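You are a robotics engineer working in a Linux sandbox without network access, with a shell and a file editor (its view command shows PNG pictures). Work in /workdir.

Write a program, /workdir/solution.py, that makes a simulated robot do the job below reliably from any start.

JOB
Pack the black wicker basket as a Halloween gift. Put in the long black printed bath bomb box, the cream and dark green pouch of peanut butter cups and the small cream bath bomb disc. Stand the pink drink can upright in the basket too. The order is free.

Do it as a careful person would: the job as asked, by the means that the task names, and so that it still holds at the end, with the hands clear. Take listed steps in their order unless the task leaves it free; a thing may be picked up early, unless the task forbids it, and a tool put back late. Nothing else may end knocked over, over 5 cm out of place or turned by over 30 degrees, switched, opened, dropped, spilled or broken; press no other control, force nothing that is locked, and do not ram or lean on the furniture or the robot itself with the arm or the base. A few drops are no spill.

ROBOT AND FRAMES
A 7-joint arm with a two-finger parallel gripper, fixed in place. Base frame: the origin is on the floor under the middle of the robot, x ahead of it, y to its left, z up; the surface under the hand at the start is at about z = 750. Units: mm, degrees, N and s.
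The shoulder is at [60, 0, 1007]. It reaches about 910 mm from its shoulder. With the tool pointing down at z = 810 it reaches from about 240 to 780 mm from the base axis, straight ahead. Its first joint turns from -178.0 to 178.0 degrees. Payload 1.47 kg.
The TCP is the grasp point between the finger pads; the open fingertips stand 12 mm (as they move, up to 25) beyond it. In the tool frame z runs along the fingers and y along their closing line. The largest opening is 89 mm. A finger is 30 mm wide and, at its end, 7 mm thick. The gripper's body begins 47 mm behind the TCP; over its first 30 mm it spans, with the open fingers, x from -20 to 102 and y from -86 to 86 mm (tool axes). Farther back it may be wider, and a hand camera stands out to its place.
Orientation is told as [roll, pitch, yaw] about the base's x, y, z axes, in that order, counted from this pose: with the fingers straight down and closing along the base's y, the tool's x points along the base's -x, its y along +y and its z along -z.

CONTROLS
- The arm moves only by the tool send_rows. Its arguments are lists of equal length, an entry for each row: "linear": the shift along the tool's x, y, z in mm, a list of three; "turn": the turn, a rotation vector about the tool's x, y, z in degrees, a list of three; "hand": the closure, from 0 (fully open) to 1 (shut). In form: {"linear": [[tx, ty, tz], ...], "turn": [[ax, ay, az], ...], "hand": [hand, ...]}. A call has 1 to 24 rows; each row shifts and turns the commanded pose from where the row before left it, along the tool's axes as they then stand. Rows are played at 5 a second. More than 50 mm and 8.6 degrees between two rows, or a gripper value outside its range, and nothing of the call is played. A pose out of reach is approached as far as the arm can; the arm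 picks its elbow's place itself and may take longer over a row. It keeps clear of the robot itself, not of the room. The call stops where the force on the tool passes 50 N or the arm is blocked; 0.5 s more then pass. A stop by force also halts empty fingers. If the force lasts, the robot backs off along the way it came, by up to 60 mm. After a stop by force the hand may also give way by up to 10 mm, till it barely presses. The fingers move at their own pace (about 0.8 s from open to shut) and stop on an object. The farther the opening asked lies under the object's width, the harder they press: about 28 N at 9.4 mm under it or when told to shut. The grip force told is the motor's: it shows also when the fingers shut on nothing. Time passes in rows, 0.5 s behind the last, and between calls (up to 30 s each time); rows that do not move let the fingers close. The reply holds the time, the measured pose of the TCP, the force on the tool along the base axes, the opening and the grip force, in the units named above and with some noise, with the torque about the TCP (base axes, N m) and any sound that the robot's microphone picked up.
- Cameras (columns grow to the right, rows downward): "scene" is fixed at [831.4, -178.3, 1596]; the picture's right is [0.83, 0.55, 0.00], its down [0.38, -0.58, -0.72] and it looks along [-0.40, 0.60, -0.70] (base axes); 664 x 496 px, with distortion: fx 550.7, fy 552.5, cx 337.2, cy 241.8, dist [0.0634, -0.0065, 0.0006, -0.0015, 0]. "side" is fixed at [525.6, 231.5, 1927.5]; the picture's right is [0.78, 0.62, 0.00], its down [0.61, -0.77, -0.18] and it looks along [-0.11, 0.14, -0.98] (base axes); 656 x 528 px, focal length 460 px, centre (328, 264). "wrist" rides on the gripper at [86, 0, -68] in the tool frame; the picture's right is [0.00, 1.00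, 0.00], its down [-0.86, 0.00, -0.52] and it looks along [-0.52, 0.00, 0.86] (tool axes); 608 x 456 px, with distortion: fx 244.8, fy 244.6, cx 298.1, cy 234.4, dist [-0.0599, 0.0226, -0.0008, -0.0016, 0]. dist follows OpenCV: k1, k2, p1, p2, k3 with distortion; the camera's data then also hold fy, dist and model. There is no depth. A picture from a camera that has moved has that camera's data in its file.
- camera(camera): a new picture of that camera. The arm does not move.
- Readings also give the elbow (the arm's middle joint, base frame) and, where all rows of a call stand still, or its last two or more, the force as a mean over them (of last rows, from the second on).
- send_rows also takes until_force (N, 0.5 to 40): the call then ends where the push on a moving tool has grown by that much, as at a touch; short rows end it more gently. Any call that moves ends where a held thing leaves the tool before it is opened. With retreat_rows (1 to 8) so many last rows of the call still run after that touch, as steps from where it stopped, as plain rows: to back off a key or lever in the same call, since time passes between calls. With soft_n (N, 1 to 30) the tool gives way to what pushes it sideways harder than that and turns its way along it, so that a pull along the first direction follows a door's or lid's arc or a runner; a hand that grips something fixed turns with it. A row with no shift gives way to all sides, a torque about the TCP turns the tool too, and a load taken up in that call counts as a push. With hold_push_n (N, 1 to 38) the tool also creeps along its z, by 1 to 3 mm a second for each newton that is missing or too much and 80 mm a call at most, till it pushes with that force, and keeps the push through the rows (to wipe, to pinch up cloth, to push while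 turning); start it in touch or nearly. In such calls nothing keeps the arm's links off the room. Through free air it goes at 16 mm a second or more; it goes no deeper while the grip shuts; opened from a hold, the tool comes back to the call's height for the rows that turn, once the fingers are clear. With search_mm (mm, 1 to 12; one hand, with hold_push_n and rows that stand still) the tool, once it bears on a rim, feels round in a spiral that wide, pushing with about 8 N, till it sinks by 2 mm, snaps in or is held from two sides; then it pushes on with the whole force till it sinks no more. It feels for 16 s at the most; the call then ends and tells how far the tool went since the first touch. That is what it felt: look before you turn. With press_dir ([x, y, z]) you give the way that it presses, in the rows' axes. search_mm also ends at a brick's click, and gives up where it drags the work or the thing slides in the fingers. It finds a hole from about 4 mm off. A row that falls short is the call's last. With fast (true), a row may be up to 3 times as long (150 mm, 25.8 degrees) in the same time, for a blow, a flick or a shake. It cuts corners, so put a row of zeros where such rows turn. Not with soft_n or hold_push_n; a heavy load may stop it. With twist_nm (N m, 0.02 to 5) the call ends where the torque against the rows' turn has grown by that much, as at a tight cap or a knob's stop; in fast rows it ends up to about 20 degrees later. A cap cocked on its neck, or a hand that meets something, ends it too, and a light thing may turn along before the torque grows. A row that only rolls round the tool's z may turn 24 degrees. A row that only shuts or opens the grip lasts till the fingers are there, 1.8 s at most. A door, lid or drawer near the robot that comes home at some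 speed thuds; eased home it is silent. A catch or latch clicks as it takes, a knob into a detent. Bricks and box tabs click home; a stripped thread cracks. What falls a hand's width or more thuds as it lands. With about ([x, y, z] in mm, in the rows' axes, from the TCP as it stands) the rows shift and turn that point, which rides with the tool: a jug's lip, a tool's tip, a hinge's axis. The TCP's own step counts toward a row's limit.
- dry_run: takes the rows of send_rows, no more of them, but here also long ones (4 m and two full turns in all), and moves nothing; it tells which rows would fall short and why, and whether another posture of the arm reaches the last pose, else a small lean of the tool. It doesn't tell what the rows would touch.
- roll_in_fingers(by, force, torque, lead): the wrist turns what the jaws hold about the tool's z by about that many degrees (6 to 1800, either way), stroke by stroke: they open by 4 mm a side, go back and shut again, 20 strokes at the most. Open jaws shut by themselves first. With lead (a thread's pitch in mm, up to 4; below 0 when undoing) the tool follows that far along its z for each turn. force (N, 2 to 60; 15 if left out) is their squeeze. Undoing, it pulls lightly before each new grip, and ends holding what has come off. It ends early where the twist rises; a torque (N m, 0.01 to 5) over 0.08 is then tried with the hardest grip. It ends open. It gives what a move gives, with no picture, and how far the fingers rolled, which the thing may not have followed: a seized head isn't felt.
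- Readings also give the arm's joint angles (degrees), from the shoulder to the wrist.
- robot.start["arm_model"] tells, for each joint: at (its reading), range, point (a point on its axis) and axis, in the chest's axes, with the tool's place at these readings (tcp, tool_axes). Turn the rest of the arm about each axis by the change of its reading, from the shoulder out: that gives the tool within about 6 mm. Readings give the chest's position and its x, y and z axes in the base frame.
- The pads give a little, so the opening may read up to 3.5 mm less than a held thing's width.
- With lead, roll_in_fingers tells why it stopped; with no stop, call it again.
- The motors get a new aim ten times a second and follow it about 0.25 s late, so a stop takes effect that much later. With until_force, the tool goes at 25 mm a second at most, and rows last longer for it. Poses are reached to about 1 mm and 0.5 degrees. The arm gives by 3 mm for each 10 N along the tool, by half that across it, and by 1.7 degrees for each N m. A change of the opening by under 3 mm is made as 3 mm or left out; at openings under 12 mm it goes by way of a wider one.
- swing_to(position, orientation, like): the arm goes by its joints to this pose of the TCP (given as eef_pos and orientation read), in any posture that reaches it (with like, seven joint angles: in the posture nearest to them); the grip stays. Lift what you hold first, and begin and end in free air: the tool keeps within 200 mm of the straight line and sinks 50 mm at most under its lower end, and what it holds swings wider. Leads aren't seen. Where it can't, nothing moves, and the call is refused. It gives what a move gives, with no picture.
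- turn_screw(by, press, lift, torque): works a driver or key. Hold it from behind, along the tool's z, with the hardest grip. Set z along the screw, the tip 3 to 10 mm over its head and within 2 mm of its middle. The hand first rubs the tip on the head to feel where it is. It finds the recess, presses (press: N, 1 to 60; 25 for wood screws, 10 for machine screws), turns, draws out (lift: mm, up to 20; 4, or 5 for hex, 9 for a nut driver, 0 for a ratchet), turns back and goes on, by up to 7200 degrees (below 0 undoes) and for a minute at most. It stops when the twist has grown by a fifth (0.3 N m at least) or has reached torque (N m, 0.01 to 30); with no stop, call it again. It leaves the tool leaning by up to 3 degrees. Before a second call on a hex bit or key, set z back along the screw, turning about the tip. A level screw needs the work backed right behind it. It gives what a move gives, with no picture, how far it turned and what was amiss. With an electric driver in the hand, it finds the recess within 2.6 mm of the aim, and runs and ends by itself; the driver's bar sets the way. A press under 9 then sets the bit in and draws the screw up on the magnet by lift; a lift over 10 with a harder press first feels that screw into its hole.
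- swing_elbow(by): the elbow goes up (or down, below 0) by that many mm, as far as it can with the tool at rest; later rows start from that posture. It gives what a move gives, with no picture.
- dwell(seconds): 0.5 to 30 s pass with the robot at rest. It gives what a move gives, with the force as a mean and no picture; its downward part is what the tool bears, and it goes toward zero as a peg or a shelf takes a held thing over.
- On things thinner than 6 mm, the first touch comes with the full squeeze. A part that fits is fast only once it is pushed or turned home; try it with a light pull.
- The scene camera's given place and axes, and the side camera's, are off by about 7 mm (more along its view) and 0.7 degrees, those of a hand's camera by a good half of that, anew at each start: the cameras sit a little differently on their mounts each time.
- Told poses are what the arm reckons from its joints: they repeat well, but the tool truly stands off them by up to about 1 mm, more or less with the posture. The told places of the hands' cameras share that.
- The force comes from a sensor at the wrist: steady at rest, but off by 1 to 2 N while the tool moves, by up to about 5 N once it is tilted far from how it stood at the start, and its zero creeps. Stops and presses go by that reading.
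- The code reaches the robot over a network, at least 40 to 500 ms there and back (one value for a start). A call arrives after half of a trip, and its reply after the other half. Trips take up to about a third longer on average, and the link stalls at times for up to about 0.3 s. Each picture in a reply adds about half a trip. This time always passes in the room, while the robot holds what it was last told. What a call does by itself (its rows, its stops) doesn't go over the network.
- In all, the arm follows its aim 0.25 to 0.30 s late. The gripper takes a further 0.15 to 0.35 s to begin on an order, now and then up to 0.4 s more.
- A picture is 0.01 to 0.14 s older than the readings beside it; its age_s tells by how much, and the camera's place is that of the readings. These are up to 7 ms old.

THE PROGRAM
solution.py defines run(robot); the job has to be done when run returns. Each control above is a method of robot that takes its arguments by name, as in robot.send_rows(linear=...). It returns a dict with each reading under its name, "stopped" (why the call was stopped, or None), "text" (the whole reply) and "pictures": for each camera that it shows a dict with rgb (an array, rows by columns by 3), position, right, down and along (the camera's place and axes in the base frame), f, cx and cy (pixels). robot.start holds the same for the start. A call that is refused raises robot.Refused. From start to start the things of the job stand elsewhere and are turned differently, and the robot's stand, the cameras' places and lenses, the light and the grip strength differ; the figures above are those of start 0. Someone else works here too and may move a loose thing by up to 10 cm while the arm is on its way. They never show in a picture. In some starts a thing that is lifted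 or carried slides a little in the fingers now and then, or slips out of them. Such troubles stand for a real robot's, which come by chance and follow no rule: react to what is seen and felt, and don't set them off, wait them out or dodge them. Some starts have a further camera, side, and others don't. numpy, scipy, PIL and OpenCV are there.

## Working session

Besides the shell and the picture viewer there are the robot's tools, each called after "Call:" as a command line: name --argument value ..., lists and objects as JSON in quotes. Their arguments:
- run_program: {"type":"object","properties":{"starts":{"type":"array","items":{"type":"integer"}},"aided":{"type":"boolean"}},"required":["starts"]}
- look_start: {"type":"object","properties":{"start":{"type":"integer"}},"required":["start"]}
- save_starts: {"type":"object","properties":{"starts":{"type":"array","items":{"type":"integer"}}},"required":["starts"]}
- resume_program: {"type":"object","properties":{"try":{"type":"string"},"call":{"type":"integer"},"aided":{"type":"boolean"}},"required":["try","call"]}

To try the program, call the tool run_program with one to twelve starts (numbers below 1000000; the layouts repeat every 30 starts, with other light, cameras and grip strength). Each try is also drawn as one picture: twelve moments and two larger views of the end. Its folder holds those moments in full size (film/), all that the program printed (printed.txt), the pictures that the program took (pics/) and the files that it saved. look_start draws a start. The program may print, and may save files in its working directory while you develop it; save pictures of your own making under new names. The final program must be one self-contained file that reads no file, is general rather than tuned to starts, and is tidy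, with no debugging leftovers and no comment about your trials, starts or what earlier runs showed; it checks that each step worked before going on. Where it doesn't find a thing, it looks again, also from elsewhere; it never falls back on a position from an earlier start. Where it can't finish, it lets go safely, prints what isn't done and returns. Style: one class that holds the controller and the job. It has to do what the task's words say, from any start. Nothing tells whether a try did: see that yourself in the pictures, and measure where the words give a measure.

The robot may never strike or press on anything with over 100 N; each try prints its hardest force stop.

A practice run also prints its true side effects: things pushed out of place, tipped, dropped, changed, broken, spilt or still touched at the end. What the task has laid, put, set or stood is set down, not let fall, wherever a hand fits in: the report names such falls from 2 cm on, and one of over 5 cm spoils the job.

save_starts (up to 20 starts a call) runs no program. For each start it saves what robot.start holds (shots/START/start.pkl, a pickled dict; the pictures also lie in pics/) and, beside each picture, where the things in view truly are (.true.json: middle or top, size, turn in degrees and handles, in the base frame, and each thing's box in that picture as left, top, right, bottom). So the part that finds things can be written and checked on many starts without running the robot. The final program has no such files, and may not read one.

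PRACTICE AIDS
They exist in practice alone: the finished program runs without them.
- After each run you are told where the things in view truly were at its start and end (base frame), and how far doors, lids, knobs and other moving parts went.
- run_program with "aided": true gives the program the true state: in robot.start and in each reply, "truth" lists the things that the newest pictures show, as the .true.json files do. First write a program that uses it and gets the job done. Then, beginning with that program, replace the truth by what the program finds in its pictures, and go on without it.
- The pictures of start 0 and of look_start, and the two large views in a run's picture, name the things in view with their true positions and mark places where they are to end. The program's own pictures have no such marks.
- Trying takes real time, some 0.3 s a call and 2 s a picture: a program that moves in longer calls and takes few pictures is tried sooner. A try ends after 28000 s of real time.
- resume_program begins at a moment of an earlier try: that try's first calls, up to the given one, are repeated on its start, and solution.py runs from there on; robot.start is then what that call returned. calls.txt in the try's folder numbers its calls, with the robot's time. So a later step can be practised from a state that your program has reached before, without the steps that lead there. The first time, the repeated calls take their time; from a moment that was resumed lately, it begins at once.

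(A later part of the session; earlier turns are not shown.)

Call:
run_program --starts '[0,1,3,15]' --aided true

```text
start 0: the program ran to its end; ended at 270 s after 115 calls; force stops 0; side effects: none; picture: runs/007_start0/film.png
truly, at the start (base frame, mm): black bath bomb box middle [653.0, 571.0, 804.0], turned -157.0 degrees; boo basket middle [449.0, 350.0, 846.0], turned 135.0 degrees; pouch of peanut butter cups middle [696.0, 200.0, 847.0], turned 36.0 degrees; drink can middle [434.0, 744.0, 807.0], turned 10.0 degrees; basket top [449.0, 350.0, 756.0], turned 135.0 degrees; bath bomb disc middle [130.0, 675.0, 773.0], turned 111.0 degrees
truly, at the end (base frame, mm): black bath bomb box middle [424.0, 354.0, 810.0], turned -54.0 degrees; boo basket middle [449.0, 350.0, 846.0], turned 135.0 degrees; pouch of peanut butter cups middle [519.0, 366.0, 851.0]; drink can middle [442.0, 442.0, 813.0], turned -19.0 degrees; basket top [449.0, 350.0, 756.0], turned 135.0 degrees; bath bomb disc middle [356.0, 364.0, 779.0], turned -45.0 degrees; bath bomb box flap middle [499.0, 252.0, 809.0], turned to -0.0 degrees (shut 0.0, open 150.0)
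truly, parts that move: bath bomb box flap turns from 0 (shut) to 150 (open) degrees: 0 at the start, 0 to 0 on the way, -0 at the end; ink pad lid turns from 0 (shut) to 180 (open) degrees: 180 at the start, 180 to 180 on the way, 180 at the end

start 1: the program ran to its end; ended at 320 s after 135 calls; force stops 0; side effects: none; picture: runs/007_start1/film.png
truly, at the start (base frame, mm): black bath bomb box middle [706.0, -207.0, 804.0], turned 104.0 degrees; boo basket middle [465.0, -170.0, 846.0], turned 90.0 degrees; pouch of peanut butter cups middle [616.0, -646.0, 847.0], turned 56.0 degrees; drink can middle [716.0, 159.0, 807.0], turned -104.0 degrees; basket top [465.0, -170.0, 756.0], turned 90.0 degrees; bath bomb disc middle [582.0, 158.0, 773.0], turned -148.0 degrees
truly, at the end (base frame, mm): black bath bomb box middle [451.0, -160.0, 810.0], turned 81.0 degrees; boo basket middle [465.0, -170.0, 846.0], turned 90.0 degrees; pouch of peanut butter cups middle [506.0, -235.0, 847.0]; drink can middle [526.0, -104.0, 813.0], turned -168.0 degrees; basket top [465.0, -170.0, 756.0], turned 90.0 degrees; bath bomb disc middle [417.0, -88.0, 779.0], turned -90.0 degrees; bath bomb box flap middle [471.0, -35.0, 809.0], turned to 0.0 degrees (shut 0.0, open 150.0)
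truly, parts that move: bath bomb box flap turns from 0 (shut) to 150 (open) degrees: 0 at the start, 0 to 0 on the way, 0 at the end; ink pad lid turns from 0 (shut) to 180 (open) degrees: 180 at the start, 180 to 180 on the way, 180 at the end
Looking again: the drink can has moved

start 3: the program ran to its end; ended at 285 s after 162 calls; force stops 0; side effects: none; picture: runs/007_start3/film.png
truly, at the start (base frame, mm): black bath bomb box middle [829.0, 120.0, 804.0], turned 1.0 degrees; boo basket middle [415.0, 80.0, 846.0], turned 90.0 degrees; pouch of peanut butter cups middle [606.0, -325.0, 847.0], turned 108.0 degrees; drink can middle [714.0, 397.0, 807.0], turned 4.0 degrees; basket top [415.0, 80.0, 756.0], turned 90.0 degrees; bath bomb disc middle [362.0, 546.0, 773.0], turned -9.0 degrees
truly, at the end (base frame, mm): black bath bomb box middle [384.0, 74.0, 810.0], turned 80.0 degrees; boo basket middle [415.0, 80.0, 846.0], turned 90.0 degrees; pouch of peanut butter cups middle [589.0, -336.0, 845.0]; drink can middle [474.0, 159.0, 813.0], turned -6.0 degrees; basket top [415.0, 80.0, 756.0], turned 90.0 degrees; bath bomb disc middle [439.0, 90.0, 779.0], turned 75.0 degrees; wooden gift tag middle [445.0, -465.0, 752.0], turned 84.0 degrees; ink pad middle [384.0, -360.0, 757.0], turned 90.0 degrees; wooden gift tag middle [680.0, -150.0, 752.0], turned 40.0 degrees; boo stamp middle [335.0, -460.0, 786.0], turned 100.0 degrees; ink pad lid middle [312.0, -360.0, 753.0], turned to 180.0 degrees (shut 0.0, open 180.0); pumpkin lamp middle [375.0, -600.0, 824.0], turned 90.0 degrees; pumpkin lamp button middle [437.0, -600.0, 761.0], slid to -0.0 (shut 0.0, open 2.0); wooden gift tag middle [760.0, -125.0, 752.0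], turned 98.0 degrees; jar candle middle [920.0, -390.0, 799.0], turned 98.0 degrees; navy gift box middle [950.0, -350.0, 816.0], turned 90.0 degrees
truly, parts that move: pumpkin lamp button slides from 0 (shut) to 2 (open) mm: -0 at the start, -0 to -0 on the way, -0 at the end; kitchen scale tare button slides from 0 (shut) to 2 (open) mm: -0 at the start, -0 to -0 on the way, -0 at the end; bath bomb box flap turns from 0 (shut) to 150 (open) degrees: 0 at the start, 0 to 0 on the way, 0 at the end; ink pad lid turns from 0 (shut) to 180 (open) degrees: 180 at the start, 180 to 180 on the way, 180 at the end
Looking again: stopped in row 4: the force on the tool changed by as much as was asked; the commanded pos
Looking again: stopped in row 5: the held thing left the tool; the commanded pose is now the measured one
Looking again: there is no way to grip and carry the pouch of peanut butter cups
Looking again: the pouch of peanut butter cups has moved

start 15: the program ran to its end; ended at 221 s after 118 calls; force stops 0; side effects: none; picture: runs/007_start15/film.png
truly, at the start (base frame, mm): black bath bomb box middle [576.0, -562.0, 804.0], turned -114.0 degrees; boo basket middle [279.0, -308.0, 846.0], turned 45.0 degrees; pouch of peanut butter cups middle [127.0, -750.0, 847.0], turned 95.0 degrees; drink can middle [467.0, 6.0, 807.0], turned 123.0 degrees; basket top [279.0, -308.0, 756.0], turned 45.0 degrees; bath bomb disc middle [414.0, -62.0, 773.0], turned -154.0 degrees
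truly, at the end (base frame, mm): black bath bomb box middle [576.0, -562.0, 804.0], turned -114.0 degrees; boo basket middle [279.0, -308.0, 846.0], turned 45.0 degrees; pouch of peanut butter cups middle [127.0, -750.0, 847.0], turned 95.0 degrees; drink can middle [355.0, -306.0, 813.0], turned 71.0 degrees; basket top [279.0, -308.0, 756.0], turned 45.0 degrees; bath bomb disc middle [277.0, -216.0, 779.0], turned 164.0 degrees
truly, parts that move: bath bomb box flap turns from 0 (shut) to 150 (open) degrees: 0 at the start, 0 to 0 on the way, 0 at the end; ink pad lid turns from 0 (shut) to 180 (open) degrees: 180 at the start, 180 to 180 on the way, 180 at the end
Looking again: stopped in row 5: the held thing left the tool; the commanded pose is now the measured one
Looking again: the bath bomb disc was not found
Looking again: it found no way there; nothing moved
Looking again: it found no way there; nothing moved
```

```bash
cd /workdir && cut -c1-210 runs/007_start1/log.txt
```

```text
[16 25s] find basket standing [ 464.4 -168.7] y90 q0.85-0.12 ERR [1.3 0.6] yaw 0 tilt 0 z 846.0
[16 25s] find box standing [ 703.9 -204. ] y104 q0.46-0.00 ERR [3.5 1.3] yaw 0 tilt 0 z 804.0
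[16 25s] find pouch standing [ 612.5 -646.1] y62 q0.62-0.18 green0.04 ERR [-1.8  3. ] yaw 6 tilt 0 z 847.0
[16 25s] find can standing [715. 159.] y0 q0.68-0.09 pink0.30 ERR [-1.  0.] yaw -76 tilt 0 z 807.0
[16 25s] find disc standing [582.3 159. ] y35 q0.54-0.14 ERR [0.8 0.7] yaw 3 tilt 0 z 773.0
[16 25s] PLAN disc standing tilt 0 lean 0.0 w 50 room 26.0 cost 7 25 j [ 17.  29.   0. 110.   0.  41.  72.] 2s
[18 42s] open_to 76 tcp [ 582.2  159.1 1129.8] open 75.9 gf 0 j [16. 17.  1. 69. -0. 94. 73.]
[20 45s] refit 1 disc standing [582.8 158.1] y32 q0.88-0.03 ERR [ 0.7 -0.3] yaw 0 tilt 0 z 773.0 shift 1 turn -2
[22 51s] refit 1 disc standing [583.3 157.3] y30 q0.73-0.17 ERR [ 0.8 -1.3] yaw -2 tilt 0 z 773.0 shift 1 turn -2
[23 53s] load 0.22 T [0.01, -0.01, 0.01] tcp [582.4 157.9 781.7] open 75.9 gf 0 j [ 17.  29.   0. 110.  -1.  40.  75.]
[24 55s] open_to 0 tcp [582.6 158.3 781.7] open 49.5 gf 24 j [ 17.  29.   0. 110.  -1.  40.  75.] | at [582.0, 158.0, 774.0] tilt 0
[26 62s] load 0.35 T [0.01, 0.04, 0.0] tcp [ 416.9  -88.9 1020.8] open 49.5 gf 24 j [  3. -22. -15. 129.  -6.  73.  -9.] | at [416.0, -89.0, 1012.0] tilt 1 slide [-0.8  0.1  1.3]
[27 62s] refit 1 basket standing [ 468.4 -168.7] y270 q0.90-0.09 ERR [-1.3  3.4] yaw 0 tilt 0 z 846.0 shift 4 turn -0
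[29 76s] STOP send_rows stopped in row 20: the force on the tool changed by as much as was asked; the commanded pose now lies on the r [417.4, -87.8, 781.5] [-0.3, 0.2, 0.4] open 49.5
[30 78s] load -0.18 T [0.01, -0.02, 0.01] tcp [417.5 -87.9 781.5] open 49.5 gf 23 j [  4.   3. -17. 150.   2.  27. -15.] | at [417.0, -88.0, 779.0] tilt 0 slide [-0.5  0.1 -5. ]
[31 79s] open_to 64 tcp [417.5 -87.9 781.5] open 64.5 gf 0 j [  4.   3. -17. 150.   2.  27. -15.] | at [417.0, -88.0, 779.0] tilt 0 slide [-0.5  0.1 -5. ]
[32 81s] load -0.04 T [0.0, -0.02, 0.01] tcp [417.5 -87.9 781.5] open 64.5 gf 0 j [  4.   3. -17. 150.   2.  27. -15.] | at [417.0, -88.0, 779.0] tilt 0
[34 84s] load 0.01 T [0.05, 0.04, 0.0] tcp [416.8 -87.4 851.5] open 64.5 gf 0 j [  3.  -9. -17. 148.  -4.  41. -10.] | at [417.0, -88.0, 779.0] tilt 0
[37 91s] open_to 89.0 tcp [ 404.1 -237.7 1130.2] open 88.8 gf 0 j [-34. -35.  -0. 133.  -0.  50.   0.] | at [417.0, -88.0, 779.0] tilt 0
[40 94s] refit 2 basket standing [ 464.4 -167.7] y270 q0.89-0.16 ERR [-2.3 -0.6] yaw 0 tilt 0 z 846.0 shift 1 turn 0
[40 94s] refit 2 disc standing in [417.  -87.9] y450 q0.71-0.06 ERR [0.1 0. ] yaw 0 tilt 0 z 779.0 shift 1 turn 0
[40 94s] PLAN box standing tilt 0 lean 0.0 w 36 room 22.0 cost 6 50 j [-18.  50.  -0.  66.  -0.  64.  58.] 3s
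[42 102s] open_to 76 tcp [ 630.4 -180.8 1129.9] open 75.9 gf 0 j [-17.  34.  -2.  43.   1. 103.  58.]
[43 106s] MOVED wooden gift tag [730.0, -400.0, 752.0] 40.0 -> [810.0, -375.0, 752.0] 98.0 0 tcp [703.1, -203.0, 929.8]
[44 106s] MOVED wooden gift tag [810.0, -375.0, 752.0] 98.0 -> [730.0, -400.0, 752.0] 40.0 0 tcp [703.1, -203.0, 929.8]
[44 106s] MOVED wooden gift tag [730.0, -400.0, 752.0] 40.0 -> [810.0, -375.0, 752.0] 98.0 0 tcp [703.1, -203.0, 929.8]
[44 106s] refit 1 box standing [ 707.5 -214.4] y104 q0.80-0.00 ERR [-7.5  0.3] yaw 0 tilt 0 z 804.0 shift 11 turn 0
[45 112s] MOVED wooden gift tag [810.0, -375.0, 752.0] 98.0 -> [730.0, -400.0, 752.0] 40.0 0 tcp [707.7, -215.0, 829.6]
[45 112s] MOVED wooden gift tag [730.0, -400.0, 752.0] 40.0 -> [810.0, -375.0, 752.0] 98.0 0 tcp [707.7, -215.0, 829.6]
[46 112s] MOVED wooden gift tag [810.0, -375.0, 752.0] 98.0 -> [730.0, -400.0, 752.0] 40.0 0 tcp [707.7, -215.0, 829.6]
[46 112s] MOVED wooden gift tag [730.0, -400.0, 752.0] 40.0 -> [810.0, -375.0, 752.0] 98.0 0 tcp [707.7, -215.0, 829.6]
[46 112s] refit 1 box standing [ 709.1 -221.2] y102 q0.84-0.02 ERR [-14.6  -0. ] yaw -2 tilt 0 z 804.0 shift 7 turn -2
[47 114s] MOVED wooden gift tag [810.0, -375.0, 752.0] 98.0 -> [730.0, -400.0, 752.0] 40.0 0 tcp [707.7, -215.0, 830.4]
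[47 114s] MOVED wooden gift tag [730.0, -400.0, 752.0] 40.0 -> [810.0, -375.0, 752.0] 98.0 0 tcp [707.7, -215.0, 830.4]
[47 114s] load -0.43 T [0.04, -0.03, 0.01] tcp [ 707.7 -215.   830.4] open 75.9 gf 0 j [-17.  52.  -2.  62.   2.  66.  56.]
[48 116s] MOVED wooden gift tag [810.0, -375.0, 752.0] 98.0 -> [730.0, -400.0, 752.0] 40.0 0 tcp [707.7, -215.0, 830.5]
[48 116s] MOVED wooden gift tag [730.0, -400.0, 752.0] 40.0 -> [810.0, -375.0, 752.0] 98.0 0 tcp [707.7, -215.0, 830.5]
[48 116s] open_to 0 tcp [ 707.7 -215.   830.5] open 35.1 gf 24 j [-17.  52.  -2.  62.   2.  66.  56.] | at [706.0, -207.0, 804.0] tilt 0
[49 121s] MOVED bath bomb box flap [675.0, -84.0, 803.0] None -> [469.0, -34.0, 1005.0] None None tcp [448.3, -167.1, 1038.4]
[50 122s] load 0.59 T [0.04, -0.02, 0.01] tcp [ 449.  -167.1 1038.7] open 35.1 gf 24 j [-16. -11.  -7. 117.  -2.  74.  76.] | at [450.0, -159.0, 1009.0] tilt 1 slide [-8.2  0.4  3.7]
[51 122s] refit 1 basket standing [ 462.4 -174.7] y270 q0.93-0.30 ERR [ 4.7 -2.5] yaw 0 tilt 0 z 846.0 shift 7 turn -1
[52 130s] MOVED bath bomb box flap [469.0, -34.0, 1005.0] None -> [468.0, -34.0, 847.0] None None tcp [448.6, -167.9, 880.1]
[52 130s] MOVED wooden gift tag [810.0, -375.0, 752.0] 98.0 -> [730.0, -400.0, 752.0] 40.0 0 tcp [448.6, -167.9, 880.1]
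[52 130s] MOVED wooden gift tag [730.0, -400.0, 752.0] 40.0 -> [810.0, -375.0, 752.0] 98.0 0 tcp [448.6, -167.9, 880.1]
[53 134s] MOVED bath bomb box flap [468.0, -34.0, 847.0] None -> [471.0, -34.0, 809.0] None None tcp [449.8, -167.8, 840.7]
[53 134s] MOVED wooden gift tag [810.0, -375.0, 752.0] 98.0 -> [730.0, -400.0, 752.0] 40.0 0 tcp [449.8, -167.8, 840.7]
[53 134s] MOVED wooden gift tag [730.0, -400.0, 752.0] 40.0 -> [810.0, -375.0, 752.0] 98.0 0 tcp [449.8, -167.8, 840.7]
[53 134s] STOP send_rows stopped in row 15: the force on the tool changed by as much as was asked; the commanded pose now lies on the r [449.8, -167.8, 840.7] [0.0, -0.2, -0.7] open 35.1
[54 136s] MOVED wooden gift tag [810.0, -375.0, 752.0] 98.0 -> [730.0, -400.0, 752.0] 40.0 0 tcp [449.9, -168.0, 840.9]
[54 136s] MOVED wooden gift tag [730.0, -400.0, 752.0] 40.0 -> [810.0, -375.0, 752.0] 98.0 0 tcp [449.9, -168.0, 840.9]
[54 136s] load 0.50 T [0.01, -0.01, 0.0] tcp [ 449.9 -168.   840.9] open 35.1 gf 24 j [-16.   3.  -8. 137.   1.  41.  75.] | at [451.0, -160.0, 811.0] tilt 1 slide [-8.   0.2  3.9]
[55 137s] MOVED wooden gift tag [810.0, -375.0, 752.0] 98.0 -> [730.0, -400.0, 752.0] 40.0 0 tcp [450.0, -168.0, 841.0]
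[55 137s] MOVED wooden gift tag [730.0, -400.0, 752.0] 40.0 -> [810.0, -375.0, 752.0] 98.0 0 tcp [450.0, -168.0, 841.0]
[55 137s] open_to 50 tcp [ 450. -168.  841.] open 49.5 gf 0 j [-16.   3.  -8. 137.   1.  41.  75.] | at [451.0, -160.0, 810.0] tilt 0 slide [-7.9  0.3  5. ]
[56 139s] MOVED wooden gift tag [810.0, -375.0, 752.0] 98.0 -> [730.0, -400.0, 752.0] 40.0 0 tcp [449.9, -167.9, 840.9]
[56 139s] MOVED wooden gift tag [730.0, -400.0, 752.0] 40.0 -> [810.0, -375.0, 752.0] 98.0 0 tcp [449.9, -167.9, 840.9]
[56 139s] load -0.07 T [0.01, 0.0, 0.0] tcp [ 449.9 -167.9  840.9] open 49.5 gf 0 j [-16.   3.  -8. 137.   1.  41.  75.] | at [451.0, -160.0, 810.0] tilt 0
[57 141s] MOVED wooden gift tag [810.0, -375.0, 752.0] 98.0 -> [730.0, -400.0, 752.0] 40.0 0 tcp [449.4, -167.6, 911.5]
[57 141s] MOVED wooden gift tag [730.0, -400.0, 752.0] 40.0 -> [810.0, -375.0, 752.0] 98.0 0 tcp [449.4, -167.6, 911.5]
[58 142s] MOVED wooden gift tag [810.0, -375.0, 752.0] 98.0 -> [730.0, -400.0, 752.0] 40.0 0 tcp [449.6, -167.7, 910.6]
[58 142s] MOVED wooden gift tag [730.0, -400.0, 752.0] 40.0 -> [810.0, -375.0, 752.0] 98.0 0 tcp [449.6, -167.7, 910.6]
[58 142s] load 0.13 T [0.01, -0.01, 0.0] tcp [ 449.6 -167.7  910.6] open 49.5 gf 0 j [-16.  -5.  -8. 132.  -1.  53.  76.] | at [451.0, -160.0, 810.0] tilt 0
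[61 149s] open_to 89.0 tcp [ 404.2 -236.7 1130.2] open 88.5 gf 0 j [-34. -35.  -0. 133.  -1.  51.   0.] | at [451.0, -160.0, 810.0] tilt 0
[64 152s] refit 2 basket standing [ 464.4 -167.7] y270 q0.90-0.14 ERR [-2.3 -0.6] yaw 0 tilt 0 z 846.0 shift 0 turn 0
[64 152s] refit 2 disc standing in [418.  -87.9] y450 q0.63-0.03 ERR [ 0.1 -1. ] yaw 0 tilt 0 z 779.0 shift 2 turn 0
[64 152s] refit 2 box standing in [ 434.1 -161.9] y441 q-0.80-0.02 ERR [-4.4 16.4] yaw 0 tilt 0 z 810.0 shift 16 turn 0
[64 152s] PLAN can standing tilt 20 lean 0.0 w 66 room 40.0 cost 10 51 j [14. 36.  0. 97.  1. 28. -2.] 7s
[66 164s] open_to 89 tcp [ 681.9  150.4 1131.1] open 88.5 gf 0 j [13. 18.  1. 74.  0. 68. -1.]
[67 166s] MOVED drink can [716.0, 159.0, 807.0] -104.0 -> [665.0, 157.0, 807.0] -104.0 0 tcp [681.5, 150.3, 929.2]
[68 166s] MOVED drink can [665.0, 157.0, 807.0] -104.0 -> [641.0, 155.0, 807.0] -104.0 0 tcp [681.5, 150.3, 929.2]
[68 166s] refit 1 can standing [640. 155.] y0 q0.58-0.11 pink0.20 ERR [-1.  0.] yaw -76 tilt 0 z 807.0 shift 75 turn 0
[68 166s] PRINT Looking again: the drink can has moved
[69 169s] open_to 89.0 tcp [681.4 150.2 928.2] open 88.5 gf 0 j [ 12.  21.   1. 102.   1.  36.  -2.]
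[86 196s] find basket standing [ 464.  -167.7] y90 q0.86-0.11 ERR [2.3 1. ] yaw 0 tilt 0 z 846.0
[86 196s] find pouch standing [ 614.3 -644.9] y59 q0.66-0.17 green0.03 ERR [0.1 2. ] yaw 3 tilt 0 z 847.0
[86 196s] find can standing [641. 155.] y0 q0.66-0.07 pink0.30 ERR [0. 0.] yaw -76 tilt 0 z 807.0
[86 196s] PLAN can standing tilt 20 lean 0.0 w 66 room 26.0 cost 15 56 j [ 13.  25.   0. 113.  22.  27. -49.] 8s
[88 214s] open_to 89 tcp [ 616.6  130.5 1129.8] open 88.5 gf 0 j [  8.   6.   0.  89.  12.  69. -39.]
[90 218s] refit 1 can standing [640. 156.] y0 q0.54-0.02 pink0.11 ERR [-1.  1.] yaw -76 tilt 0 z 807.0 shift 1 turn 0
[92 223s] refit 1 can standing [639. 156.] y0 q0.15-0.11 pink0.15 ERR [-2.  1.] yaw -76 tilt 0 z 807.0 shift 1 turn 0
[93 225s] load 0.19 T [0.08, -0.05, 0.01] tcp [640.6 156.7 835.7] open 88.5 gf 0 j [  9.  25.   4. 113.  20.  27. -49.]
[94 228s] open_to 0 tcp [641.1 156.3 835.9] open 65.7 gf 24 j [  9.  25.   4. 112.  20.  27. -49.] | at [641.0, 156.0, 807.0] tilt 0
[96 235s] load 3.70 T [0.02, -0.07, 0.02] tcp [ 526.5 -102.5 1027.4] open 65.1 gf 23 j [ -4. -15.  -7. 129.  -4.  46.   6.] | at [525.0, -102.0, 991.0] tilt 0 slide [-4.5 -0.2  7.8]
[97 235s] refit 1 basket standing [ 465.  -166.7] y270 q0.95-0.07 ERR [-3.3 -0. ] yaw 0 tilt 0 z 846.0 shift 1 turn 0
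[98 242s] MOVED wooden gift tag [810.0, -375.0, 752.0] 98.0 -> [730.0, -400.0, 752.0] 40.0 0 tcp [526.9, -104.0, 887.7]
[98 242s] MOVED wooden gift tag [730.0, -400.0, 752.0] 40.0 -> [810.0, -375.0, 752.0] 98.0 0 tcp [526.9, -104.0, 887.7]
[99 246s] MOVED wooden gift tag [810.0, -375.0, 752.0] 98.0 -> [730.0, -400.0, 752.0] 40.0 0 tcp [526.9, -103.9, 849.7]
[99 246s] MOVED wooden gift tag [730.0, -400.0, 752.0] 40.0 -> [810.0, -375.0, 752.0] 98.0 0 tcp [526.9, -103.9, 849.7]
[99 246s] STOP send_rows stopped in row 15: the force on the tool changed by as much as was asked; the commanded pose now lies on the r [526.9, -103.9, 849.7] [-0.4, 0.1, -3.0] open 65.1
[100 248s] MOVED wooden gift tag [810.0, -375.0, 752.0] 98.0 -> [730.0, -400.0, 752.0] 40.0 0 tcp [527.2, -104.0, 849.7]
[100 248s] MOVED wooden gift tag [730.0, -400.0, 752.0] 40.0 -> [810.0, -375.0, 752.0] 98.0 0 tcp [527.2, -104.0, 849.7]
[100 248s] load 3.31 T [0.01, -0.04, 0.01] tcp [ 527.2 -104.   849.7] open 65.1 gf 22 j [ -5.   3.  -8. 143.  -2.  14.   4.] | at [526.0, -104.0, 814.0] tilt 0 slide [-3.9  0.3  7.3]
[101 249s] MOVED wooden gift tag [810.0, -375.0, 752.0] 98.0 -> [730.0, -400.0, 752.0] 40.0 0 tcp [527.3, -104.1, 849.7]
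[101 249s] MOVED wooden gift tag [730.0, -400.0, 752.0] 40.0 -> [810.0, -375.0, 752.0] 98.0 0 tcp [527.3, -104.1, 849.7]
[101 249s] open_to 80 tcp [ 527.3 -104.1  849.7] open 80.1 gf 0 j [ -5.   3.  -8. 143.  -2.  14.   4.] | at [526.0, -104.0, 813.0] tilt 0 slide [-4.4  0.2  8.2]
[102 251s] MOVED wooden gift tag [810.0, -375.0, 752.0] 98.0 -> [730.0, -400.0, 752.0] 40.0 0 tcp [527.3, -104.1, 849.7]
[102 251s] MOVED wooden gift tag [730.0, -400.0, 752.0] 40.0 -> [810.0, -375.0, 752.0] 98.0 0 tcp [527.3, -104.1, 849.7]
[102 251s] load 0.28 T [0.0, -0.01, 0.01] tcp [ 527.3 -104.1  849.7] open 80.1 gf 0 j [ -5.   3.  -8. 143.  -2.  14.   4.] | at [526.0, -104.0, 813.0] tilt 0
[103 253s] MOVED wooden gift tag [810.0, -375.0, 752.0] 98.0 -> [730.0, -400.0, 752.0] 40.0 0 tcp [526.7, -103.9, 920.0]
[103 253s] MOVED wooden gift tag [730.0, -400.0, 752.0] 40.0 -> [810.0, -375.0, 752.0] 98.0 0 tcp [526.7, -103.9, 920.0]
[104 254s] MOVED wooden gift tag [810.0, -375.0, 752.0] 98.0 -> [730.0, -400.0, 752.0] 40.0 0 tcp [526.7, -104.0, 919.7]
[104 254s] MOVED wooden gift tag [730.0, -400.0, 752.0] 40.0 -> [810.0, -375.0, 752.0] 98.0 0 tcp [526.7, -104.0, 919.7]
[104 254s] load 0.24 T [0.0, -0.05, 0.01] tcp [ 526.7 -104.   919.7] open 79.5 gf 0 j [ -5.  -6.  -8. 140.  -4.  27.   6.] | at [526.0, -104.0, 813.0] tilt 0
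[107 260s] open_to 89.0 tcp [ 403.5 -236.6 1129.8] open 88.8 gf 0 j [-34. -35.  -1. 134.  -0.  50.   0.] | at [526.0, -104.0, 813.0] tilt 0
[110 262s] refit 2 basket standing [ 464.  -167.7] y270 q0.86-0.15 ERR [-2.3 -1. ] yaw 0 tilt 0 z 846.0 shift 0 turn 0
[110 262s] refit 2 box standing in [442.3 -85.4] y445 q-0.78-0.02 ERR [73.5 15.2] yaw 4 tilt 0 z 810.0 shift 83 turn 4
[110 262s] refit 2 disc standing in [417.6 -89. ] y453 q0.67-0.06 ERR [-1.  -0.5] yaw 3 tilt 0 z 779.0 shift 3 turn 2
[110 262s] refit 2 can standing in [ 527.1 -104.3] y300 q0.72-0.03 pink0.27 ERR [0.8 0.8] yaw -72 tilt 0 z 813.0 shift 1 turn 0
[110 262s] PLAN pouch standing tilt 5 lean -36.0 w 2 room 98.0 cost 96 115 j [-51.  61.  -0.  45.  11.  39.  65.] 1s
[111 267s] MOVED wooden gift tag [810.0, -375.0, 752.0] 98.0 -> [495.0, -715.0, 752.0] 84.0 0 tcp [556.1, -600.6, 1131.3]
[112 268s] open_to 76 tcp [ 556.3 -600.7 1130. ] open 75.9 gf 0 j [-51.  43.  -2.  44.  11.  58.  67.]
[113 270s] MOVED wooden gift tag [495.0, -715.0, 752.0] 84.0 -> [730.0, -400.0, 752.0] 40.0 0 tcp [556.6, -599.5, 1008.9]
[113 270s] MOVED wooden gift tag [730.0, -400.0, 752.0] 40.0 -> [810.0, -375.0, 752.0] 98.0 0 tcp [556.6, -599.5, 1008.9]
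[114 270s] MOVED wooden gift tag [810.0, -375.0, 752.0] 98.0 -> [495.0, -715.0, 752.0] 84.0 0 tcp [556.6, -599.5, 1008.9]
[114 270s] MOVED wooden gift tag [495.0, -715.0, 752.0] 84.0 -> [730.0, -400.0, 752.0] 40.0 0 tcp [556.6, -599.5, 1008.9]
[114 270s] MOVED wooden gift tag [730.0, -400.0, 752.0] 40.0 -> [810.0, -375.0, 752.0] 98.0 0 tcp [556.6, -599.5, 1008.9]
[114 270s] refit 1 pouch standing [ 613.5 -644.4] y57 q0.59-0.11 green0.00 ERR [-0.1  3. ] yaw 1 tilt 0 z 847.0 shift 1 turn -3
[115 276s] MOVED wooden gift tag [810.0, -375.0, 752.0] 98.0 -> [495.0, -715.0, 752.0] 84.0 0 tcp [601.8, -636.1, 927.8]
[115 276s] MOVED wooden gift tag [495.0, -715.0, 752.0] 84.0 -> [730.0, -400.0, 752.0] 40.0 0 tcp [601.8, -636.1, 927.8]
[115 276s] MOVED wooden gift tag [730.0, -400.0, 752.0] 40.0 -> [810.0, -375.0, 752.0] 98.0 0 tcp [601.8, -636.1, 927.8]
[116 276s] MOVED wooden gift tag [810.0, -375.0, 752.0] 98.0 -> [495.0, -715.0, 752.0] 84.0 0 tcp [601.8, -636.1, 927.8]
[116 276s] MOVED wooden gift tag [495.0, -715.0, 752.0] 84.0 -> [730.0, -400.0, 752.0] 40.0 0 tcp [601.8, -636.1, 927.8]
[116 276s] MOVED wooden gift tag [730.0, -400.0, 752.0] 40.0 -> [810.0, -375.0, 752.0] 98.0 0 tcp [601.8, -636.1, 927.8]
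[116 276s] refit 1 pouch standing [ 614.3 -645. ] y54 q0.65-0.23 green0.00 ERR [-0.2  2. ] yaw -2 tilt 0 z 847.0 shift 1 turn -2
[117 278s] MOVED wooden gift tag [810.0, -375.0, 752.0] 98.0 -> [495.0, -715.0, 752.0] 84.0 0 tcp [601.7, -635.9, 927.3]
[117 278s] MOVED wooden gift tag [495.0, -715.0, 752.0] 84.0 -> [730.0, -400.0, 752.0] 40.0 0 tcp [601.7, -635.9, 927.3]
[117 278s] MOVED wooden gift tag [730.0, -400.0, 752.0] 40.0 -> [810.0, -375.0, 752.0] 98.0 0 tcp [601.7, -635.9, 927.3]
[117 278s] load 0.54 T [-0.02, -0.04, 0.02] tcp [ 601.7 -635.9  927.3] open 75.9 gf 0 j [-49.  60.  -4.  48.  13.  37.  68.]
[118 280s] MOVED wooden gift tag [810.0, -375.0, 752.0] 98.0 -> [495.0, -715.0, 752.0] 84.0 0 tcp [601.8, -635.7, 927.1]
[118 280s] MOVED wooden gift tag [495.0, -715.0, 752.0] 84.0 -> [730.0, -400.0, 752.0] 40.0 0 tcp [601.8, -635.7, 927.1]
[118 280s] MOVED wooden gift tag [730.0, -400.0, 752.0] 40.0 -> [810.0, -375.0, 752.0] 98.0 0 tcp [601.8, -635.7, 927.1]
[118 280s] open_to 0 tcp [ 601.8 -635.7  927.1] open 2.1 gf 16 j [-49.  60.  -4.  46.  13.  39.  68.] | at [616.0, -643.0, 846.0] tilt None
[121 289s] load 2.49 T [0.05, 0.04, -0.03] tcp [ 517.5 -233.2 1183.9] open 1.5 gf 21 j [-28.  10.   4.  69.  -5.  98.  65.] | at [517.0, -241.0, 1080.0] tilt None slide [ 5.4  1.4 24. ]
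[122 289s] refit 1 basket standing [ 464.  -170.7] y270 q0.91-0.20 ERR [ 0.7 -1. ] yaw 0 tilt 0 z 846.0 shift 3 turn -0
[123 299s] MOVED wooden gift tag [810.0, -375.0, 752.0] 98.0 -> [730.0, -400.0, 752.0] 40.0 0 tcp [517.8, -233.2, 979.3]
[123 299s] MOVED wooden gift tag [730.0, -400.0, 752.0] 40.0 -> [810.0, -375.0, 752.0] 98.0 0 tcp [517.8, -233.2, 979.3]
[124 303s] MOVED wooden gift tag [810.0, -375.0, 752.0] 98.0 -> [730.0, -400.0, 752.0] 40.0 0 tcp [517.8, -233.7, 936.3]
[124 303s] MOVED wooden gift tag [730.0, -400.0, 752.0] 40.0 -> [810.0, -375.0, 752.0] 98.0 0 tcp [517.8, -233.7, 936.3]
[124 303s] STOP send_rows stopped in row 17: the force on the tool changed by as much as was asked; the commanded pose now lies on the r [517.8, -233.7, 936.3] [0.0, -0.3, 0.7] open 1.5
[125 305s] MOVED wooden gift tag [810.0, -375.0, 752.0] 98.0 -> [730.0, -400.0, 752.0] 40.0 0 tcp [517.8, -233.8, 936.4]
[125 305s] MOVED wooden gift tag [730.0, -400.0, 752.0] 40.0 -> [810.0, -375.0, 752.0] 98.0 0 tcp [517.8, -233.8, 936.4]
[125 305s] load -0.64 T [0.02, 0.05, 0.01] tcp [ 517.8 -233.8  936.4] open 1.5 gf 20 j [-27.   8.   2. 112.  -6.  57.  67.] | at [519.0, -231.0, 849.0] tilt None slide [-3.1 -1.1  6.7]
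[126 306s] MOVED wooden gift tag [810.0, -375.0, 752.0] 98.0 -> [730.0, -400.0, 752.0] 40.0 0 tcp [517.6, -233.9, 935.9]
[126 306s] MOVED wooden gift tag [730.0, -400.0, 752.0] 40.0 -> [810.0, -375.0, 752.0] 98.0 0 tcp [517.6, -233.9, 935.9]
[126 306s] open_to 30 tcp [ 517.6 -233.9  935.9] open 30.0 gf 0 j [-27.   8.   2. 113.  -6.  57.  67.] | at [524.0, -232.0, 850.0] tilt None slide [-2.  -6.3  5.3]
[127 308s] MOVED wooden gift tag [810.0, -375.0, 752.0] 98.0 -> [730.0, -400.0, 752.0] 40.0 0 tcp [517.7, -233.9, 935.9]
[127 308s] MOVED wooden gift tag [730.0, -400.0, 752.0] 40.0 -> [810.0, -375.0, 752.0] 98.0 0 tcp [517.7, -233.9, 935.9]
[127 308s] load -0.20 T [0.02, 0.07, 0.0] tcp [ 517.7 -233.9  935.9] open 30.0 gf 0 j [-27.   8.   2. 113.  -6.  57.  67.] | at [524.0, -232.0, 850.0] tilt None
[128 310s] MOVED wooden gift tag [810.0, -375.0, 752.0] 98.0 -> [730.0, -400.0, 752.0] 40.0 0 tcp [518.0, -233.7, 1005.5]
[128 310s] MOVED wooden gift tag [730.0, -400.0, 752.0] 40.0 -> [810.0, -375.0, 752.0] 98.0 0 tcp [518.0, -233.7, 1005.5]
[129 311s] MOVED wooden gift tag [810.0, -375.0, 752.0] 98.0 -> [730.0, -400.0, 752.0] 40.0 0 tcp [517.9, -233.8, 1005.6]
[129 311s] MOVED wooden gift tag [730.0, -400.0, 752.0] 40.0 -> [810.0, -375.0, 752.0] 98.0 0 tcp [517.9, -233.8, 1005.6]
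[129 311s] load 0.10 T [0.03, 0.01, 0.0] tcp [ 517.9 -233.8 1005.6] open 30.0 gf 0 j [-27.   5.   2. 105.  -5.  68.  66.] | at [506.0, -235.0, 847.0] tilt None
[132 317s] open_to 89.0 tcp [ 403.5 -236.4 1130.1] open 88.8 gf 0 j [-34. -35.  -0. 134.  -0.  50.   0.] | at [506.0, -235.0, 847.0] tilt None
[135 319s] refit 2 basket standing [ 464.  -167.7] y270 q0.68-0.16 ERR [-2.3 -1. ] yaw 0 tilt 0 z 846.0 shift 0 turn 0
[135 319s] refit 2 box standing in [ 502.5 -222.8] y447 q0.30-0.31 ERR [-60.2 -54.5] yaw 6 tilt 0 z 810.0 shift 77 turn 6
[135 319s] refit 2 disc standing in [417.5 -88. ] y450 q0.63-0.02 ERR [ 0.  -0.5] yaw 0 tilt 0 z 779.0 shift 2 turn 0
[135 319s] refit 2 can standing in [ 526.3 -104.8] y300 q0.68-0.15 pink0.22 ERR [ 0.8 -0.2] yaw -72 tilt 0 z 813.0 shift 1 turn 0
[135 319s] refit 2 pouch standing in [ 504.2 -240.9] y442 q0.87-0.67 green0.07 ERR [-6.1  0.9] yaw None tilt None z 847.0 shift 15 turn -8
[135 319s] END real 470
```

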